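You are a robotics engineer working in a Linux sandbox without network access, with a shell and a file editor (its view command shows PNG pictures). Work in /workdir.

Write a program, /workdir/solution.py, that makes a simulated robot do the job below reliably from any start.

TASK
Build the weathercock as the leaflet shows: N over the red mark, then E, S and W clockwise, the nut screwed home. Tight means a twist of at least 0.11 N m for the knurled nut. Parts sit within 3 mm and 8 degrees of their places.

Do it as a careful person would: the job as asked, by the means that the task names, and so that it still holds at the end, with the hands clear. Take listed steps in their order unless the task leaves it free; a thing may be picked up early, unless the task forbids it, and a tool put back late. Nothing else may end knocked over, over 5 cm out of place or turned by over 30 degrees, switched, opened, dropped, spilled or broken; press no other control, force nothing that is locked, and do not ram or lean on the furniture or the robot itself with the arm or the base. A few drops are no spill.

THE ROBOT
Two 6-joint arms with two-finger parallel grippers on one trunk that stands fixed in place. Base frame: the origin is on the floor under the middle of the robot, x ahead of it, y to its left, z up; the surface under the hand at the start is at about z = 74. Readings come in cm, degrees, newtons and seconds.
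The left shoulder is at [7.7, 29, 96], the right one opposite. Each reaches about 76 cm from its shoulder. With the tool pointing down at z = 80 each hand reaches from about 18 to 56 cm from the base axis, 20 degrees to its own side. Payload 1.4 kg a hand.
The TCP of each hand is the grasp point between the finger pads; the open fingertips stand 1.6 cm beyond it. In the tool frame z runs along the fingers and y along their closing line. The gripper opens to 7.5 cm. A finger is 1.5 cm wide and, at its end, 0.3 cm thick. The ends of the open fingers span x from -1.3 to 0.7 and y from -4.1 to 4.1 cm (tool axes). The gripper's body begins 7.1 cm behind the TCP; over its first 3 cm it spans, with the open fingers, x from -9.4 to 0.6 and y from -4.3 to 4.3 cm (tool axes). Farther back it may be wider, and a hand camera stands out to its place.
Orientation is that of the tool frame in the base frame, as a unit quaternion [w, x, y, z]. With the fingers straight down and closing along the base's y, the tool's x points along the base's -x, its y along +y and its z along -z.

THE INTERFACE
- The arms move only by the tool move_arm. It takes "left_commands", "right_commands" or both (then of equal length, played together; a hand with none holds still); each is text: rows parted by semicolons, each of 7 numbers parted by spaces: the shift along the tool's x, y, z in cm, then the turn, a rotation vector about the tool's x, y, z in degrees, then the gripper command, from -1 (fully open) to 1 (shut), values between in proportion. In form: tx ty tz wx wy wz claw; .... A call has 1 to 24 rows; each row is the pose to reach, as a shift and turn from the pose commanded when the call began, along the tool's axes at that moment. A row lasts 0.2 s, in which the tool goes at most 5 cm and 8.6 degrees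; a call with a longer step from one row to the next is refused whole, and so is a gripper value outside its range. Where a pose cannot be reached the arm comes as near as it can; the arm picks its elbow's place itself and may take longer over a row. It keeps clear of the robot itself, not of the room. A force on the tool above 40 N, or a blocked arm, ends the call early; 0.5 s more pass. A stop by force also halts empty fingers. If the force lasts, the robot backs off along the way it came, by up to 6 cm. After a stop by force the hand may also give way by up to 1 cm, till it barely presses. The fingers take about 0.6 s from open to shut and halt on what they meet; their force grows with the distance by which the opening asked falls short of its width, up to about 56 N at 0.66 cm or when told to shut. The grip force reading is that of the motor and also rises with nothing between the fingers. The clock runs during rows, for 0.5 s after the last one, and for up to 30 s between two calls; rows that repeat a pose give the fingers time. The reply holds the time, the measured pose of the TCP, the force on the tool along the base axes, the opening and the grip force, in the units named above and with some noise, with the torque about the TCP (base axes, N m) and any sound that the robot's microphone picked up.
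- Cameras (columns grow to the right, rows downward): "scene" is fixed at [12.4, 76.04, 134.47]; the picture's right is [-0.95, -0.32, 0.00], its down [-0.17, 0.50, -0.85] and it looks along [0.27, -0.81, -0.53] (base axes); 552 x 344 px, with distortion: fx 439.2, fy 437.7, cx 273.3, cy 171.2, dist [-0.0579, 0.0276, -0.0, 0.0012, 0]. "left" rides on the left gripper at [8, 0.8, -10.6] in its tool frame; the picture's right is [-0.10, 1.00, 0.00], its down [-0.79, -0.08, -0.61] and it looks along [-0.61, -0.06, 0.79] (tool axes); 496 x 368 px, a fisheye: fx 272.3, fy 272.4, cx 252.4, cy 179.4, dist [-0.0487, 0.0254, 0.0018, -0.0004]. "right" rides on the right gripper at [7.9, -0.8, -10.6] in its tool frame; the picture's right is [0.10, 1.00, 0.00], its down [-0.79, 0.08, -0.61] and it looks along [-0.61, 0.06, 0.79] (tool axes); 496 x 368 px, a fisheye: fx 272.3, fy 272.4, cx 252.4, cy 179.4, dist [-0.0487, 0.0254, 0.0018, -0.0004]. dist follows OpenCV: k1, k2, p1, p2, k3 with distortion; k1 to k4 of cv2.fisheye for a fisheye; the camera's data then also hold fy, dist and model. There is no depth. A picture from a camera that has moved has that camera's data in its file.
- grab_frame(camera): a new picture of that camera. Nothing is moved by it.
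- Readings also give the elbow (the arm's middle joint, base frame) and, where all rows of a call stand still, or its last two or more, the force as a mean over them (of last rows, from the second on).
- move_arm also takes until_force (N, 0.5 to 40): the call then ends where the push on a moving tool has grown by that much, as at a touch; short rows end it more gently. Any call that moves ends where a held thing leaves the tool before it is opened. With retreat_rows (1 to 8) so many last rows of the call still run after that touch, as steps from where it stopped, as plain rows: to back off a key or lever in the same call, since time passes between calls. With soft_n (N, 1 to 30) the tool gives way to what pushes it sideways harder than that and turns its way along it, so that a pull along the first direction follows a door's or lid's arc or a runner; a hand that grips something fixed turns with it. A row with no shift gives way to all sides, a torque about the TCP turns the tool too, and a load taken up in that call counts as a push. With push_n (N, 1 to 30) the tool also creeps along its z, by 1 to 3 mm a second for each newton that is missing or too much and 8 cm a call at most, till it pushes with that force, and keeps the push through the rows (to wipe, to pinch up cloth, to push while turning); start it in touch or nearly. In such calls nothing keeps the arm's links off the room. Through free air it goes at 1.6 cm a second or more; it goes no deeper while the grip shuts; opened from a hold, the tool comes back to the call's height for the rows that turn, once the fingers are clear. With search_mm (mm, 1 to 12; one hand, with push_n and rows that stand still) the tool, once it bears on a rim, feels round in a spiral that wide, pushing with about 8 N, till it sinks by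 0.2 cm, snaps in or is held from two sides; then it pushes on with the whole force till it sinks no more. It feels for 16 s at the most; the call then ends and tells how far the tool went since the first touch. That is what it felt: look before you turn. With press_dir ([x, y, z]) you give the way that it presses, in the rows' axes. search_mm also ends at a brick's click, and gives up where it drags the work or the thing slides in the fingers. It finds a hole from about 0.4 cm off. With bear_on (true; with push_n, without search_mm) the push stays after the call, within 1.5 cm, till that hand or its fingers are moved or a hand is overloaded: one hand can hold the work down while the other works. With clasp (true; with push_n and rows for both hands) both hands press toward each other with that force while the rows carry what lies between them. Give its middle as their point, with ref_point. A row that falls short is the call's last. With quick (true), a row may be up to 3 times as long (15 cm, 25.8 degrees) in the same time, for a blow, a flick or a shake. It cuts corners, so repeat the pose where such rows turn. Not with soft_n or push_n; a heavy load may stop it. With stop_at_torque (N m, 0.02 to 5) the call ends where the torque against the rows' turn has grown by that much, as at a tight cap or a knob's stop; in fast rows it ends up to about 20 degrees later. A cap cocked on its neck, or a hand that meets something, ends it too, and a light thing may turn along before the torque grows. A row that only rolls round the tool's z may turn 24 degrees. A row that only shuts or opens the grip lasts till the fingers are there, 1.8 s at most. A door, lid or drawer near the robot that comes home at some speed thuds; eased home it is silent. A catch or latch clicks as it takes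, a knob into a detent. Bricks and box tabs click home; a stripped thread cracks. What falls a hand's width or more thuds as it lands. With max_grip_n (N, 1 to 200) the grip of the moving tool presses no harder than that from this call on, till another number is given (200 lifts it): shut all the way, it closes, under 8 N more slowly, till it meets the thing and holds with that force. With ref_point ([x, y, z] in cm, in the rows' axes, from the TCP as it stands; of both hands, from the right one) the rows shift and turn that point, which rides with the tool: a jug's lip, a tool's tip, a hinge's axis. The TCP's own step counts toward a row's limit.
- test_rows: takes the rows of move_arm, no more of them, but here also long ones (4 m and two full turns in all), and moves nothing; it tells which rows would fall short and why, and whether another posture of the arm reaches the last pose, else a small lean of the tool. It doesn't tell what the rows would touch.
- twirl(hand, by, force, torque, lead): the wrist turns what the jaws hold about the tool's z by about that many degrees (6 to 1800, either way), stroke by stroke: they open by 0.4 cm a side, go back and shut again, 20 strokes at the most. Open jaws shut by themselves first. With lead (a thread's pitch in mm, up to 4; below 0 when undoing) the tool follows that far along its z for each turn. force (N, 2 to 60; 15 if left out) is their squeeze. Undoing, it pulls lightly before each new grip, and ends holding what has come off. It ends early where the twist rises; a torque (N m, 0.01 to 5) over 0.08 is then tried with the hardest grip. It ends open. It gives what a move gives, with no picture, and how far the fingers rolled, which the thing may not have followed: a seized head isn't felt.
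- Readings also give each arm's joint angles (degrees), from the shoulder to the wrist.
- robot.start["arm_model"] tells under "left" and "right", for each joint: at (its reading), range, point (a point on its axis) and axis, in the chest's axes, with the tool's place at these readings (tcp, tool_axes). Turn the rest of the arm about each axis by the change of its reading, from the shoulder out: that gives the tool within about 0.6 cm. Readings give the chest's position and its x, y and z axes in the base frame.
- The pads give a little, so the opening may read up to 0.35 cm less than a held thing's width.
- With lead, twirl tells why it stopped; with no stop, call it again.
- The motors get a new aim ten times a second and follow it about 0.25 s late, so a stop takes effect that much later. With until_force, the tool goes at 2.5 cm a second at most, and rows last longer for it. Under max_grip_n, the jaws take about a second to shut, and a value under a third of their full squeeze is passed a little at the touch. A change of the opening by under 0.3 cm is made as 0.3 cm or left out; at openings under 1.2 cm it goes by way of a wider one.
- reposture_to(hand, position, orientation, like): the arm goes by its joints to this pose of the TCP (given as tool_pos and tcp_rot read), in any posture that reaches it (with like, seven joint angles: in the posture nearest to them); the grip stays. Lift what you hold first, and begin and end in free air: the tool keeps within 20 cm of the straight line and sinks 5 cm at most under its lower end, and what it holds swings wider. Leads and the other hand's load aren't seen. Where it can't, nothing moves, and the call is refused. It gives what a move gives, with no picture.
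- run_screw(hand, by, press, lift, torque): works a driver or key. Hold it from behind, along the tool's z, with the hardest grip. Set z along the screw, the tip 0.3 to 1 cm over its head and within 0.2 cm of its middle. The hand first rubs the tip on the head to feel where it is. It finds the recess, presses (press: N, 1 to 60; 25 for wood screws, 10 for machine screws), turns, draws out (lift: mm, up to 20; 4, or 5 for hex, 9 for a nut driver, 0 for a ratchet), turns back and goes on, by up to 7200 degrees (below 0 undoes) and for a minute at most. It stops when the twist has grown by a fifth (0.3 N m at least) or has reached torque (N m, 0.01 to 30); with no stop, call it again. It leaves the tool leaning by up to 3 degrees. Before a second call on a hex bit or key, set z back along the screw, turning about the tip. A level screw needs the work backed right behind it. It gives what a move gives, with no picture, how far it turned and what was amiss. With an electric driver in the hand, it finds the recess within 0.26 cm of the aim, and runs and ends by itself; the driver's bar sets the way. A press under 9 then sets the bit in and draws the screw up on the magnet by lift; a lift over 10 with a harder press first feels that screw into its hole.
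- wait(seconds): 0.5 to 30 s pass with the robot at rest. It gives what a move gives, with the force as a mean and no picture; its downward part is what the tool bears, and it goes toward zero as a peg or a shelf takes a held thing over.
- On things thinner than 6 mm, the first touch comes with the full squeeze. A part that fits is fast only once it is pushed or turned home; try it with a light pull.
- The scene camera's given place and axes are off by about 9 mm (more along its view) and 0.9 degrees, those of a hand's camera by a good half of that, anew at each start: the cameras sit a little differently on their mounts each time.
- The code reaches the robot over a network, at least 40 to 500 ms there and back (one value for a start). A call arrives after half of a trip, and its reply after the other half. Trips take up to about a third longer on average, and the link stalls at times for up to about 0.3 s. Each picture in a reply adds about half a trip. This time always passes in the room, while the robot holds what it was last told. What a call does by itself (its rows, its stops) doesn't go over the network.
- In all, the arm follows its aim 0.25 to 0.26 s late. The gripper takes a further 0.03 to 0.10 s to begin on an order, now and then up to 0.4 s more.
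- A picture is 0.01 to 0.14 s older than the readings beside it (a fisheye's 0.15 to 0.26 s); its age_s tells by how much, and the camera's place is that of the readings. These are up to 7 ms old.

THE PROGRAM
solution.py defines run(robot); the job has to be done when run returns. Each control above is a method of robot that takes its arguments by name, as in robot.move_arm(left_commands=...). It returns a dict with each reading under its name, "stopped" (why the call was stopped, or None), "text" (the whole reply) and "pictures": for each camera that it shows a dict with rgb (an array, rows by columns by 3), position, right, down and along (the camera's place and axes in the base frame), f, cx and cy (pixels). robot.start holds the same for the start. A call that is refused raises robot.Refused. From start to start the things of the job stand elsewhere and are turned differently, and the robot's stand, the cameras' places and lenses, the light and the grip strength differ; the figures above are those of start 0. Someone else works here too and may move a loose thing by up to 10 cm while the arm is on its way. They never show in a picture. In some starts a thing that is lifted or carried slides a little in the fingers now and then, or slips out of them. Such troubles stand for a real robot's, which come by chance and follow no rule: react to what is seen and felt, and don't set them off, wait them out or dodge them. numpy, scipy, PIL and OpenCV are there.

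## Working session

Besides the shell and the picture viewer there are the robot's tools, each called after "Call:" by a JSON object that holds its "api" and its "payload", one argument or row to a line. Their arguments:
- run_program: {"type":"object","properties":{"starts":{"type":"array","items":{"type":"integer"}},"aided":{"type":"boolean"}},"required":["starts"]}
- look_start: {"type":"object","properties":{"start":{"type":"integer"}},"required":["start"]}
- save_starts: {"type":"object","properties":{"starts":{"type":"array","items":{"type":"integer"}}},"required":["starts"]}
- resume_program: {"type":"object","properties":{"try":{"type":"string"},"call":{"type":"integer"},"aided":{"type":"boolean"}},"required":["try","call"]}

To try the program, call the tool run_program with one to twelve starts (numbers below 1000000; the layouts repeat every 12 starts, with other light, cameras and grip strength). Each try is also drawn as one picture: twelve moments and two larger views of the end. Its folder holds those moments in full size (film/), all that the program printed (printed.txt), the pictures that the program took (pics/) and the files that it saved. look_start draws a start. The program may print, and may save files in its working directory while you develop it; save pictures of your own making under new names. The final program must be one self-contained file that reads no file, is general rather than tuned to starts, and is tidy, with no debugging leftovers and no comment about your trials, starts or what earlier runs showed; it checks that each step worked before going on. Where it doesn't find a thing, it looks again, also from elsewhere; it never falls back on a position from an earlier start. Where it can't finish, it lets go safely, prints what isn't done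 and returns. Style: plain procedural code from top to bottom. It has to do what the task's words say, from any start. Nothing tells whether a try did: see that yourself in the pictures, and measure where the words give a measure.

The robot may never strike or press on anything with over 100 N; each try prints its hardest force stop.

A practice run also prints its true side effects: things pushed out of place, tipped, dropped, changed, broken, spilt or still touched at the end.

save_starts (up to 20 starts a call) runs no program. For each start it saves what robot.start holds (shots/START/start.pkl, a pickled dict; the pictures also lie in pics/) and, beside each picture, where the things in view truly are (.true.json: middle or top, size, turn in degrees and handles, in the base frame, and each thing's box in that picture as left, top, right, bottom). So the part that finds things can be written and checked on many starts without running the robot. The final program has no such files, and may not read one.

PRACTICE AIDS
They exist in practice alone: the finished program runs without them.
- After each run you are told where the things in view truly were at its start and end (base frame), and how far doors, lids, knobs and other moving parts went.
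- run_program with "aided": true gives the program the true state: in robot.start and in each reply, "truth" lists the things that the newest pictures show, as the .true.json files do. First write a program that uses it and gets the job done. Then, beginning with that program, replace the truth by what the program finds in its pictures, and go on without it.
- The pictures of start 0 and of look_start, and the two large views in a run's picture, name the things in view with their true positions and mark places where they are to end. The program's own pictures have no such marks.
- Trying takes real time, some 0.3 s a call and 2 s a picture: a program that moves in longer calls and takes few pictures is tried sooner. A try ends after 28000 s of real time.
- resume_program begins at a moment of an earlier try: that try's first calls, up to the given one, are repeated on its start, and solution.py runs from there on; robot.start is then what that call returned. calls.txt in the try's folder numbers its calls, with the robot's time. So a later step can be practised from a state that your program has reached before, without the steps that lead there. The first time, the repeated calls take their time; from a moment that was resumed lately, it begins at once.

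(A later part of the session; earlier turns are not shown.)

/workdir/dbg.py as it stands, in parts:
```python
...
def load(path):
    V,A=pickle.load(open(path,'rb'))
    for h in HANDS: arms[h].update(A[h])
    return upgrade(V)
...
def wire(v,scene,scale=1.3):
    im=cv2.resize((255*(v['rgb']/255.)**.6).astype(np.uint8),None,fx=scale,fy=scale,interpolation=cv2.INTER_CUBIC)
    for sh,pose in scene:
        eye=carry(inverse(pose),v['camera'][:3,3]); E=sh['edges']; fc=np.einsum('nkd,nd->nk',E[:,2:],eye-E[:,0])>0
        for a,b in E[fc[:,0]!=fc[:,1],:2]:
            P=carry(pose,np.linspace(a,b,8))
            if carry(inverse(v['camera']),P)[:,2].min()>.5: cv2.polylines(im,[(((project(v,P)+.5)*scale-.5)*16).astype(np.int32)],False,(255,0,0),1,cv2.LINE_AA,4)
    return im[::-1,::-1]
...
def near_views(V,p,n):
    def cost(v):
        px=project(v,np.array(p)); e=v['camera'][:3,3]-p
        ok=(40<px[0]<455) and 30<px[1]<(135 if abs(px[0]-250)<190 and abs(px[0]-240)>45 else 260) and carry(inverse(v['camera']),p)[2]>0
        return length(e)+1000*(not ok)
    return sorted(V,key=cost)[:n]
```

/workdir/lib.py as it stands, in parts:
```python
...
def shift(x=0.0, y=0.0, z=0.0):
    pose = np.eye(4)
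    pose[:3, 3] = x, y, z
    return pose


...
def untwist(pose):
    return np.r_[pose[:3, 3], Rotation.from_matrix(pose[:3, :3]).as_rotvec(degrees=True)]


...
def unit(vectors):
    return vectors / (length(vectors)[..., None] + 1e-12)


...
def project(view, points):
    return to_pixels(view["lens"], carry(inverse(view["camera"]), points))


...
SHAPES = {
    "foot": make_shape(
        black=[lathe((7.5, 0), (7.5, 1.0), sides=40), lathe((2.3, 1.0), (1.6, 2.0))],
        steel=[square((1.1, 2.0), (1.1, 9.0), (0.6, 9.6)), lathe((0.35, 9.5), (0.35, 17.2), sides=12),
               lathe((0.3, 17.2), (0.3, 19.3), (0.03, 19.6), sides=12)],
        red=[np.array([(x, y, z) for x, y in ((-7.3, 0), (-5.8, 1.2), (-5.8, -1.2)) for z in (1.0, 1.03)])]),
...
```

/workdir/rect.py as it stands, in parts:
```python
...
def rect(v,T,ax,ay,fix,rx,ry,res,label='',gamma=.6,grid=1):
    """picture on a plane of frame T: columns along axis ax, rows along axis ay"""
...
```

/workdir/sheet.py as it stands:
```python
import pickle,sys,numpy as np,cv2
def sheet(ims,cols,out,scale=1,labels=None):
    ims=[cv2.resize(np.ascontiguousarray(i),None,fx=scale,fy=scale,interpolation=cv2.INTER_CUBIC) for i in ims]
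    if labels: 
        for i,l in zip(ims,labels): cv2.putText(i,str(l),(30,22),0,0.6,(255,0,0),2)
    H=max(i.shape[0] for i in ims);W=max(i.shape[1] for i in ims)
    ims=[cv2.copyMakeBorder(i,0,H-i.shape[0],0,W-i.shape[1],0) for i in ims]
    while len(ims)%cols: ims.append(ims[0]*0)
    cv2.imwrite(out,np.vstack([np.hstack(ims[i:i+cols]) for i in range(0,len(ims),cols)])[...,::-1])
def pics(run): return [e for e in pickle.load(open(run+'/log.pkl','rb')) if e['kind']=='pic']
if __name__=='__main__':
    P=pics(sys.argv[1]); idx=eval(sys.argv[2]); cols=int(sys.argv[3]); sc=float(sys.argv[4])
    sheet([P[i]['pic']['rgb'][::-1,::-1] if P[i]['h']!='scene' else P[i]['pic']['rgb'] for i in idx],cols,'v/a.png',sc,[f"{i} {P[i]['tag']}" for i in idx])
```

View /workdir/v/leaf.png

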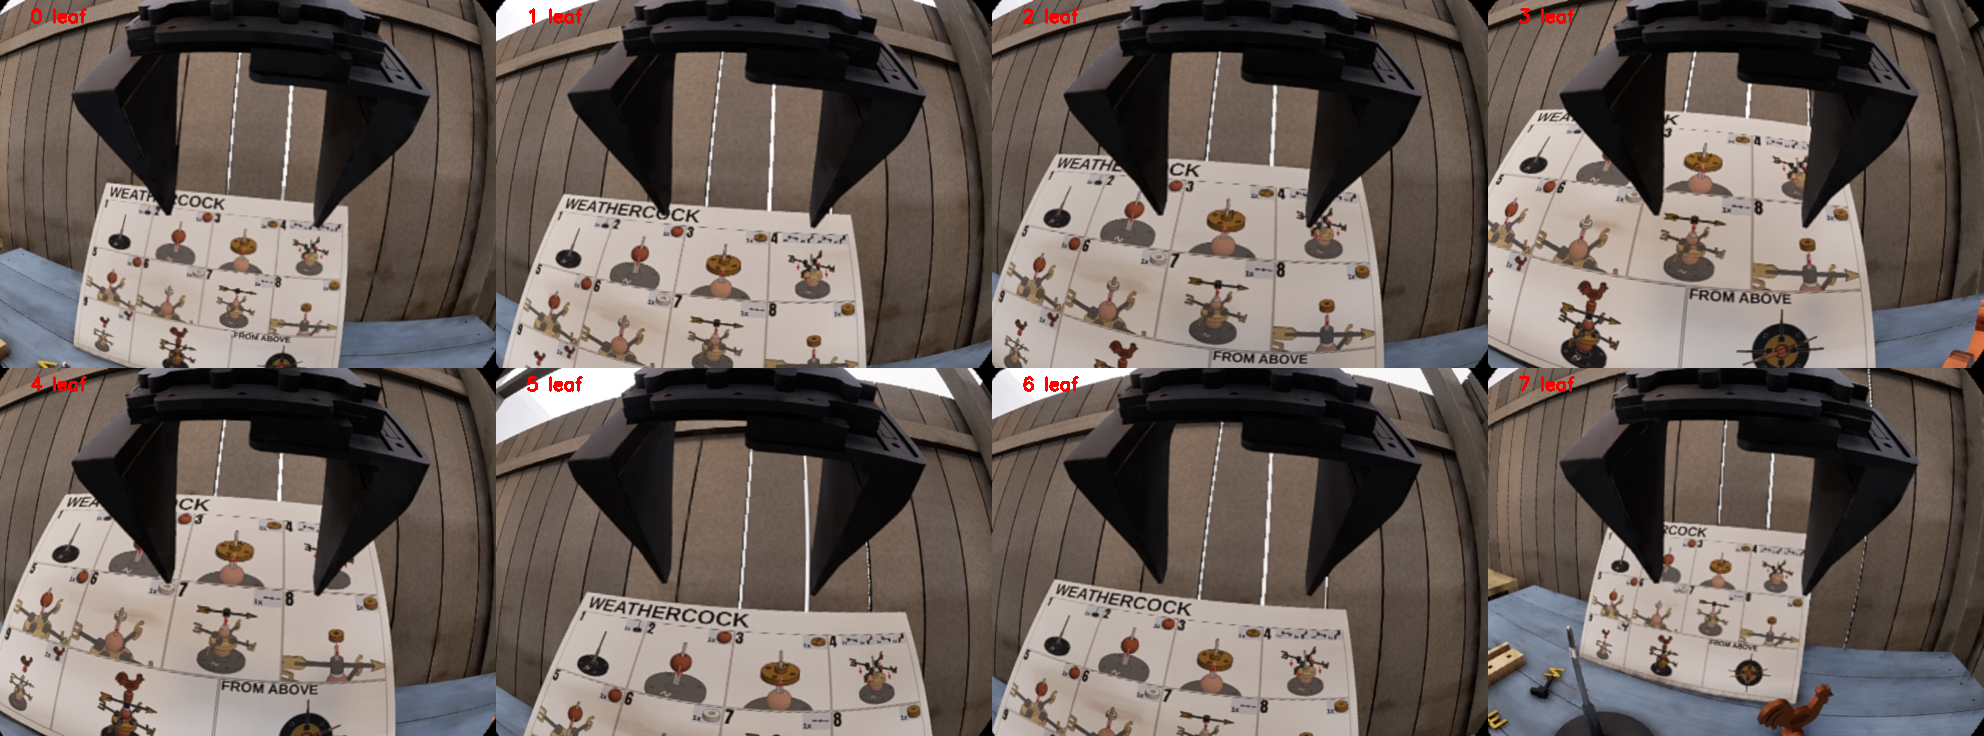

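View /workdir/v/layouts.png

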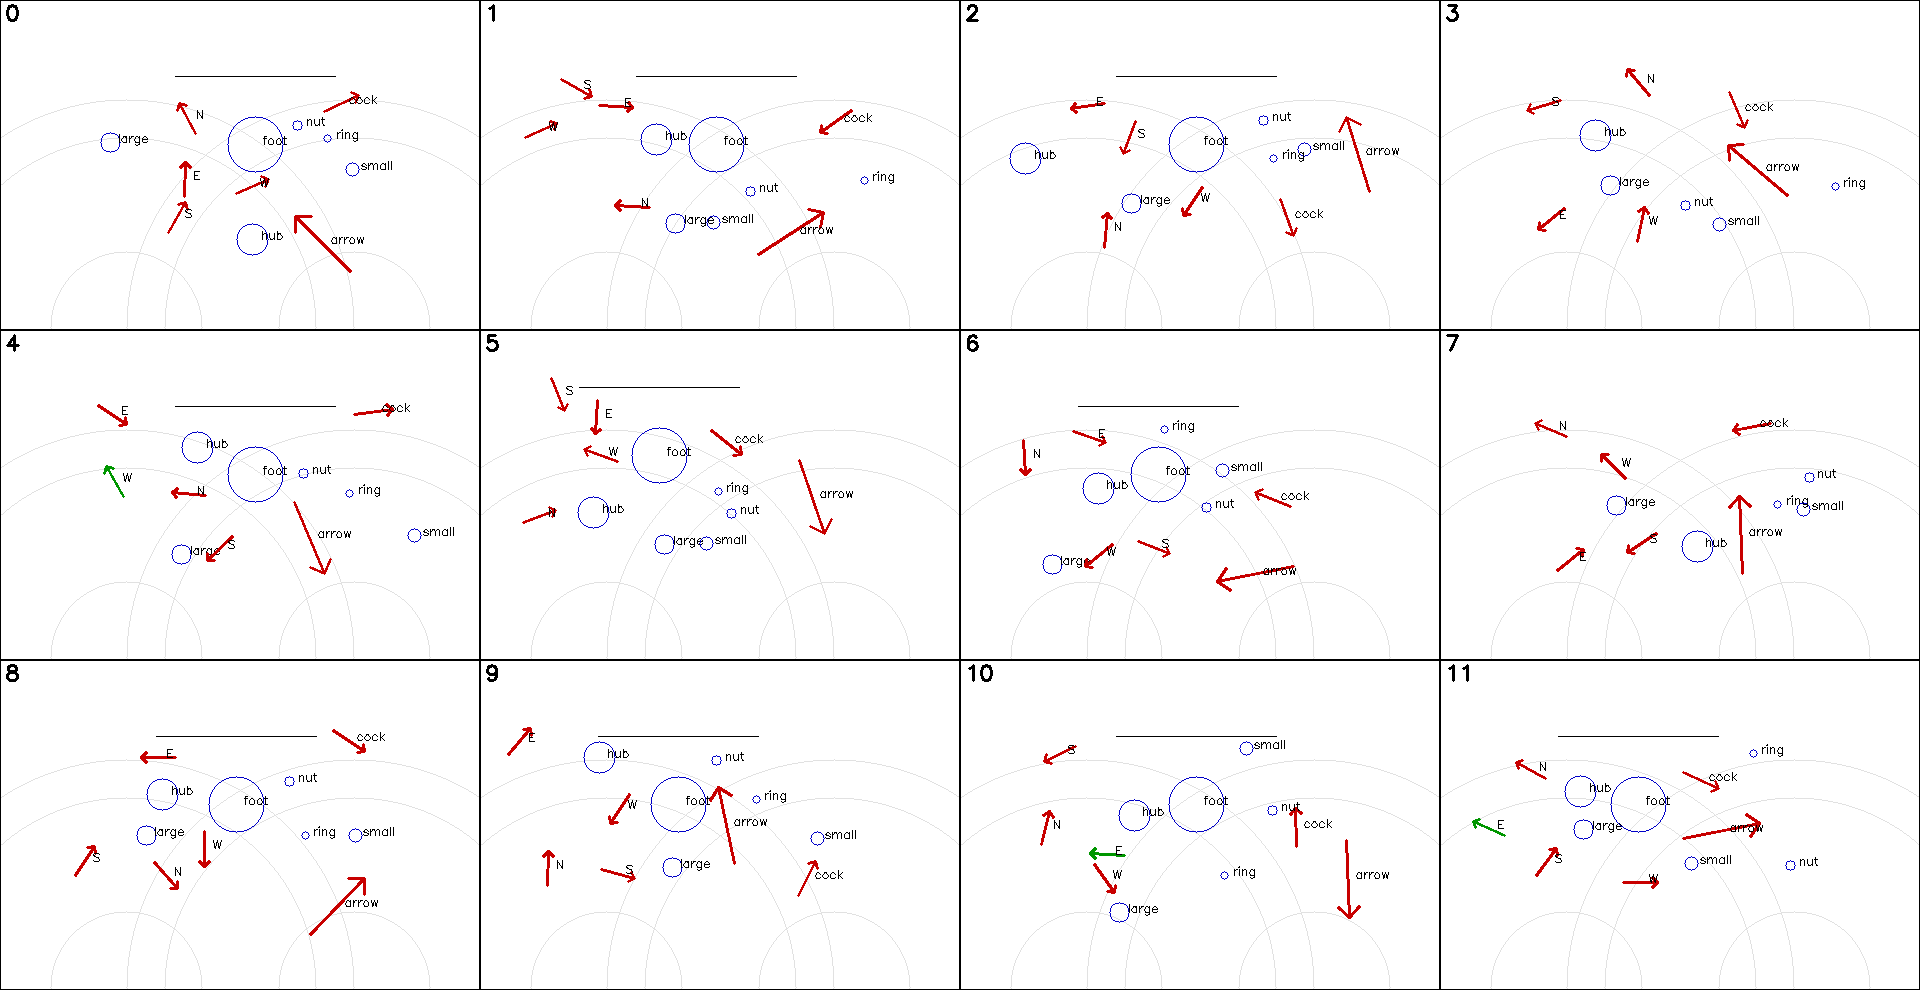

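View /workdir/v/all_scene.png

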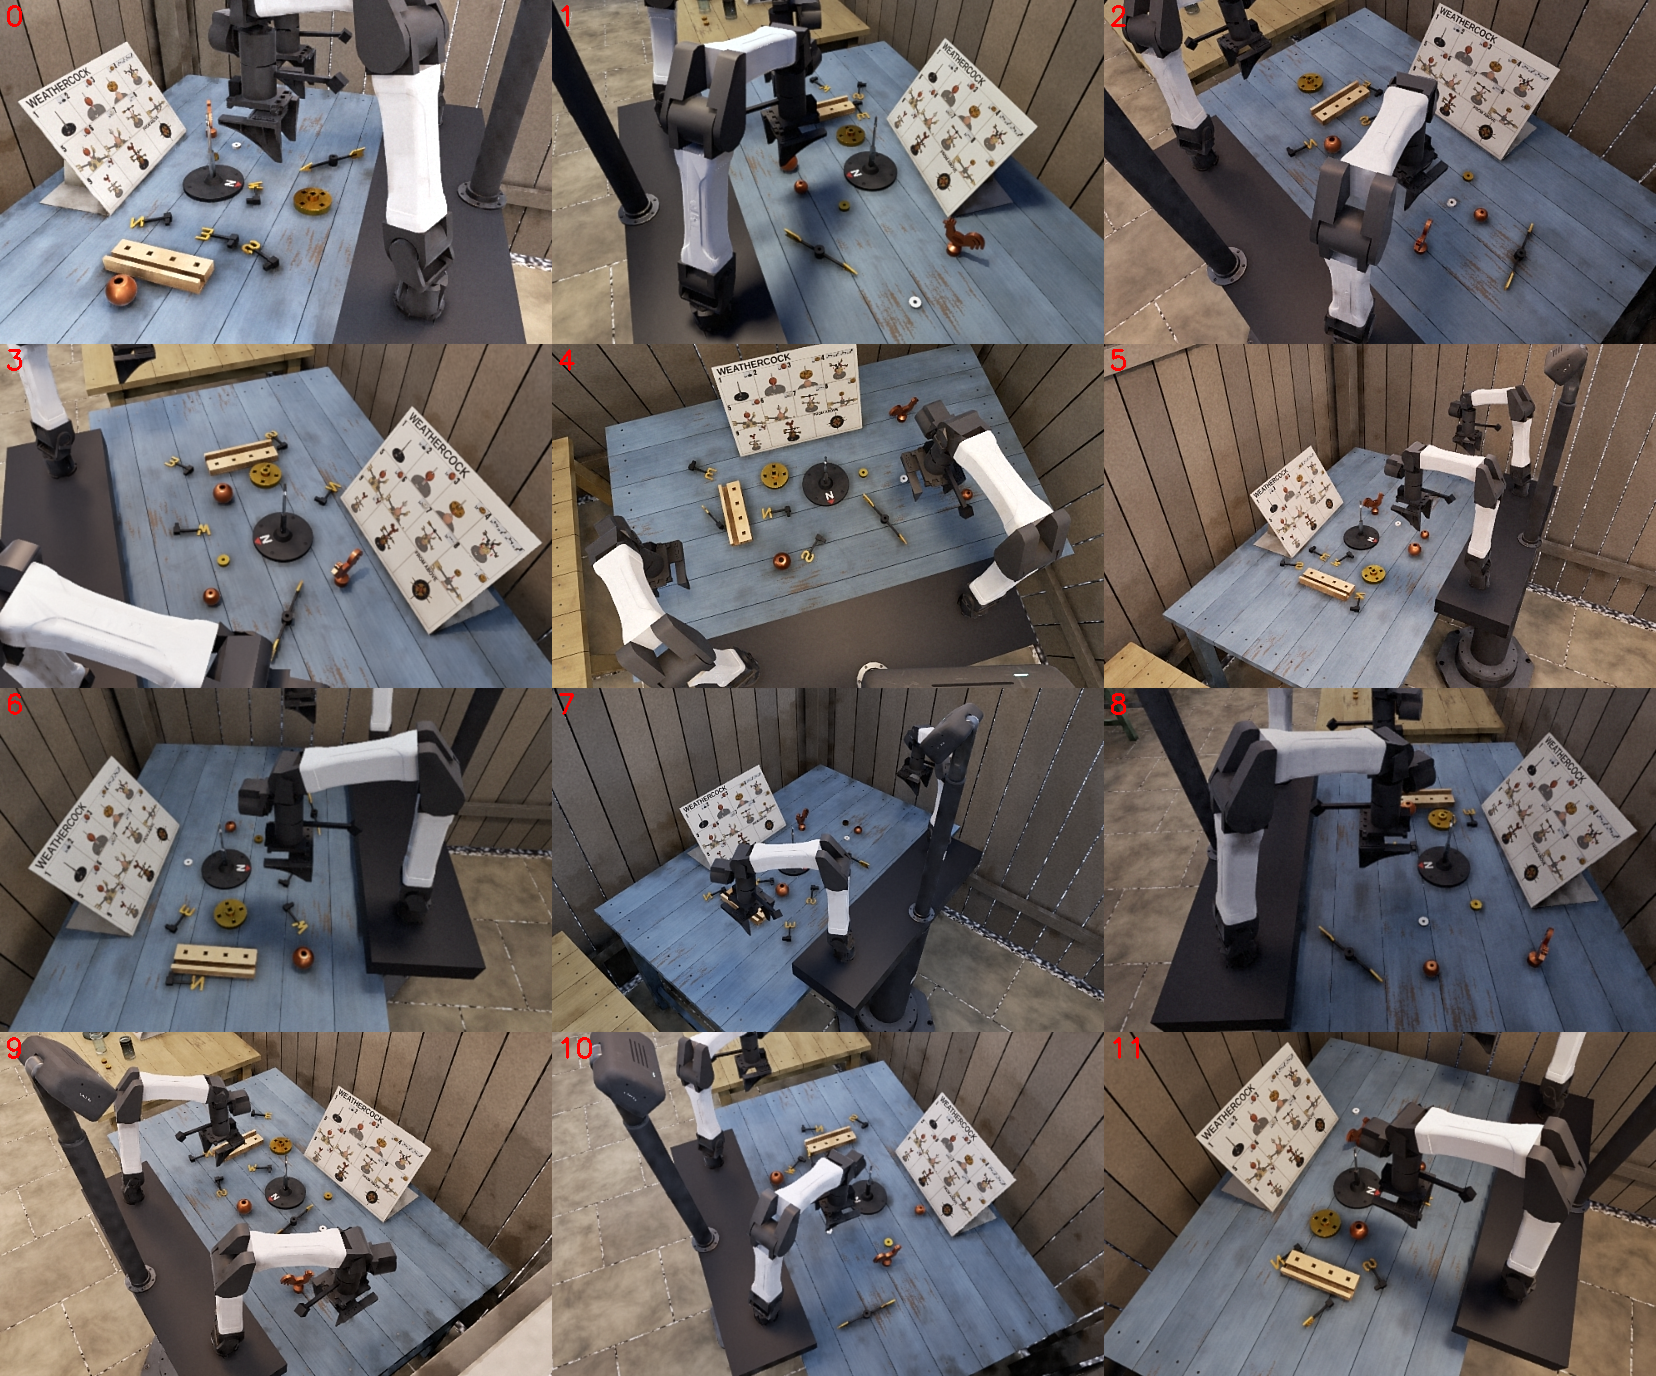

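```bash
cd /workdir && cat > t1.py <<'E'
from dbg import *
from rect import rect
V=load('all0.pkl'); P=pickle.load(open('poses0.pkl','rb'))
print(len(V)); out=[]
T=P['rack']; print(untwist(T), untwist(P['foot']))
c=T[:3,3]
vs=near_views(V,c,12)
for v in vs: print(v['camera'][:3,3]-c)
for v in vs[:4]: out.append(rect(v,T,0,1,2.0,(-13,13),(-6,7),.03,'z=2'))
vs=sorted(vs,key=lambda v:-abs(unit(v['camera'][:3,3]-c)[0]))
for v in vs[:2]: out.append(rect(v,T,1,2,-10.,(-13,13),(-5,8),.03,'x=-10'))
sheet(out,2,'v/a.png')
E
python3 t1.py
```

```text
224
[52.03 24.96 73.86  0.37  0.21 -1.32] [52.58 -4.96 74.03 -0.04  0.07 -2.59]
[-9.89  8.61 12.06]
[-14.54   2.43  12.92]
[-18.37  -5.22   8.94]
[-14.68  -6.69  13.65]
[-12.09   8.31  18.83]
[-15.74  -6.25  18.49]
[-16.7   -5.76  18.04]
[-17.24  -5.72  18.28]
[-12.55   2.27  22.47]
[-12.01   6.33  22.89]
[-12.06   4.7   24.22]
[ 5.13  5.09 29.5 ]
```

View /workdir/v/a.png

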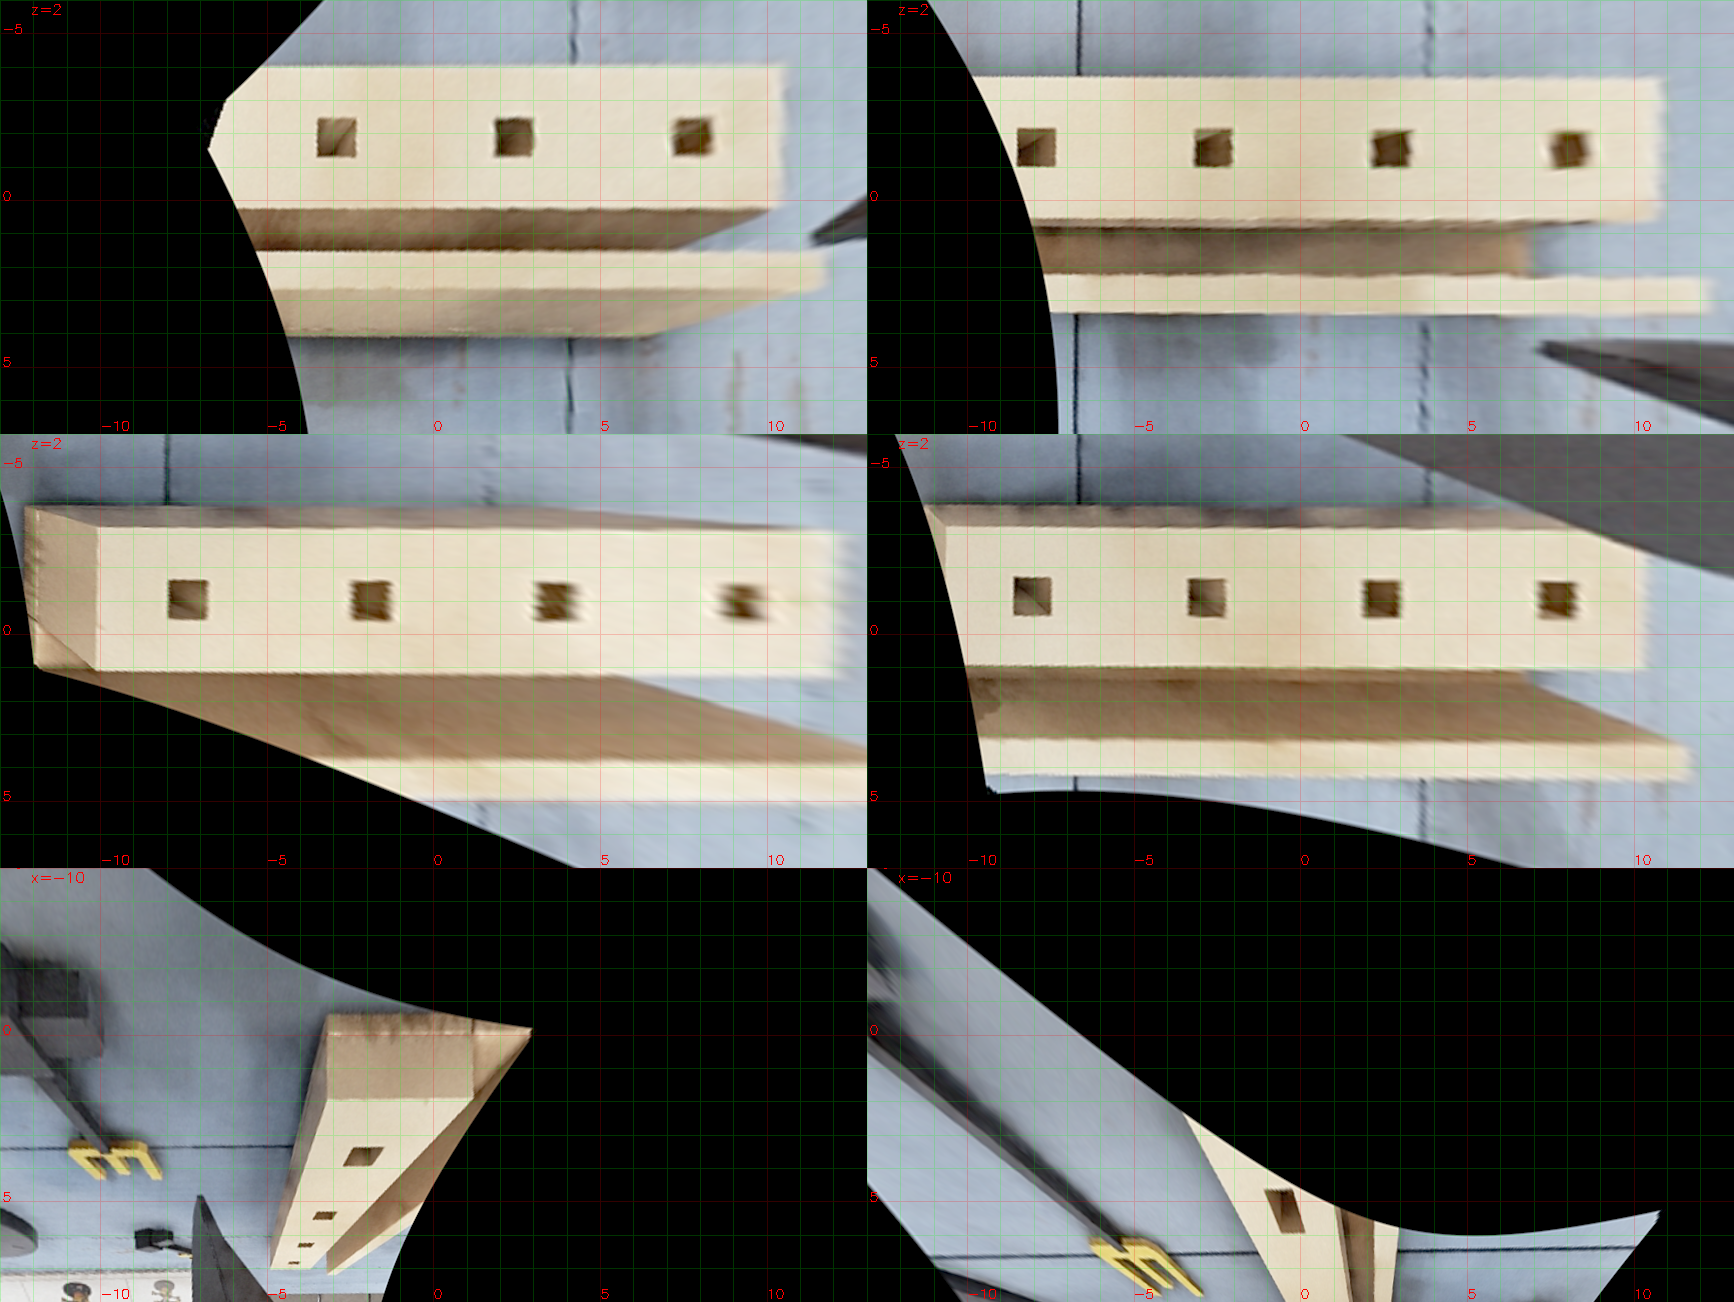

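```bash
cd /workdir && cat > t1.py <<'E'
from dbg import *
def ray(s,px):
    p=pickle.load(open(f'shots/{s}/start.pkl','rb'))['pictures']['scene']
    K=np.array([[p['f'],0,p['cx']],[0,p['fy'],p['cy']],[0,0,1]]); u=cv2.undistortPoints(np.array([[px]],float),K,np.array(p['dist']))[0,0]
    return np.array(p['position']),unit(np.array(p['right'])*u[0]+np.array(p['down'])*u[1]+np.array(p['along']))
def tri(*obs):
    A=np.zeros((3,3));b=np.zeros(3)
    for s,px in obs:
        o,d=ray(s,px); M=np.eye(3)-np.outer(d,d); A+=M; b+=M@o
    return np.linalg.solve(A,b)
print(tri((6,(370,272)),(7,(241,277)),(5,(332,255))), tri((6,(485,277)),(5,(396,284))))
V=load('all0.pkl'); P=pickle.load(open('poses0.pkl','rb'))
L=[v for v in V if v.get('tag')=='leaf'] or V[26:34]
out=[]
T=shift(70.6,-5.0,74)
for v in [V[i] for i in range(26)]:
    px=project(v,np.array([75,-5,80.])); 
    if 0<px[0]<496 and 0<px[1]<368: out.append(wire(v,[(SHAPES['leaflet'],T)],1.0))
print(len(out))
sheet(out[:12],4,'v/a.png')
E
python3 t1.py
```

```text
[16.78 46.27 87.62] [-6.42 45.63 85.79]
20
```

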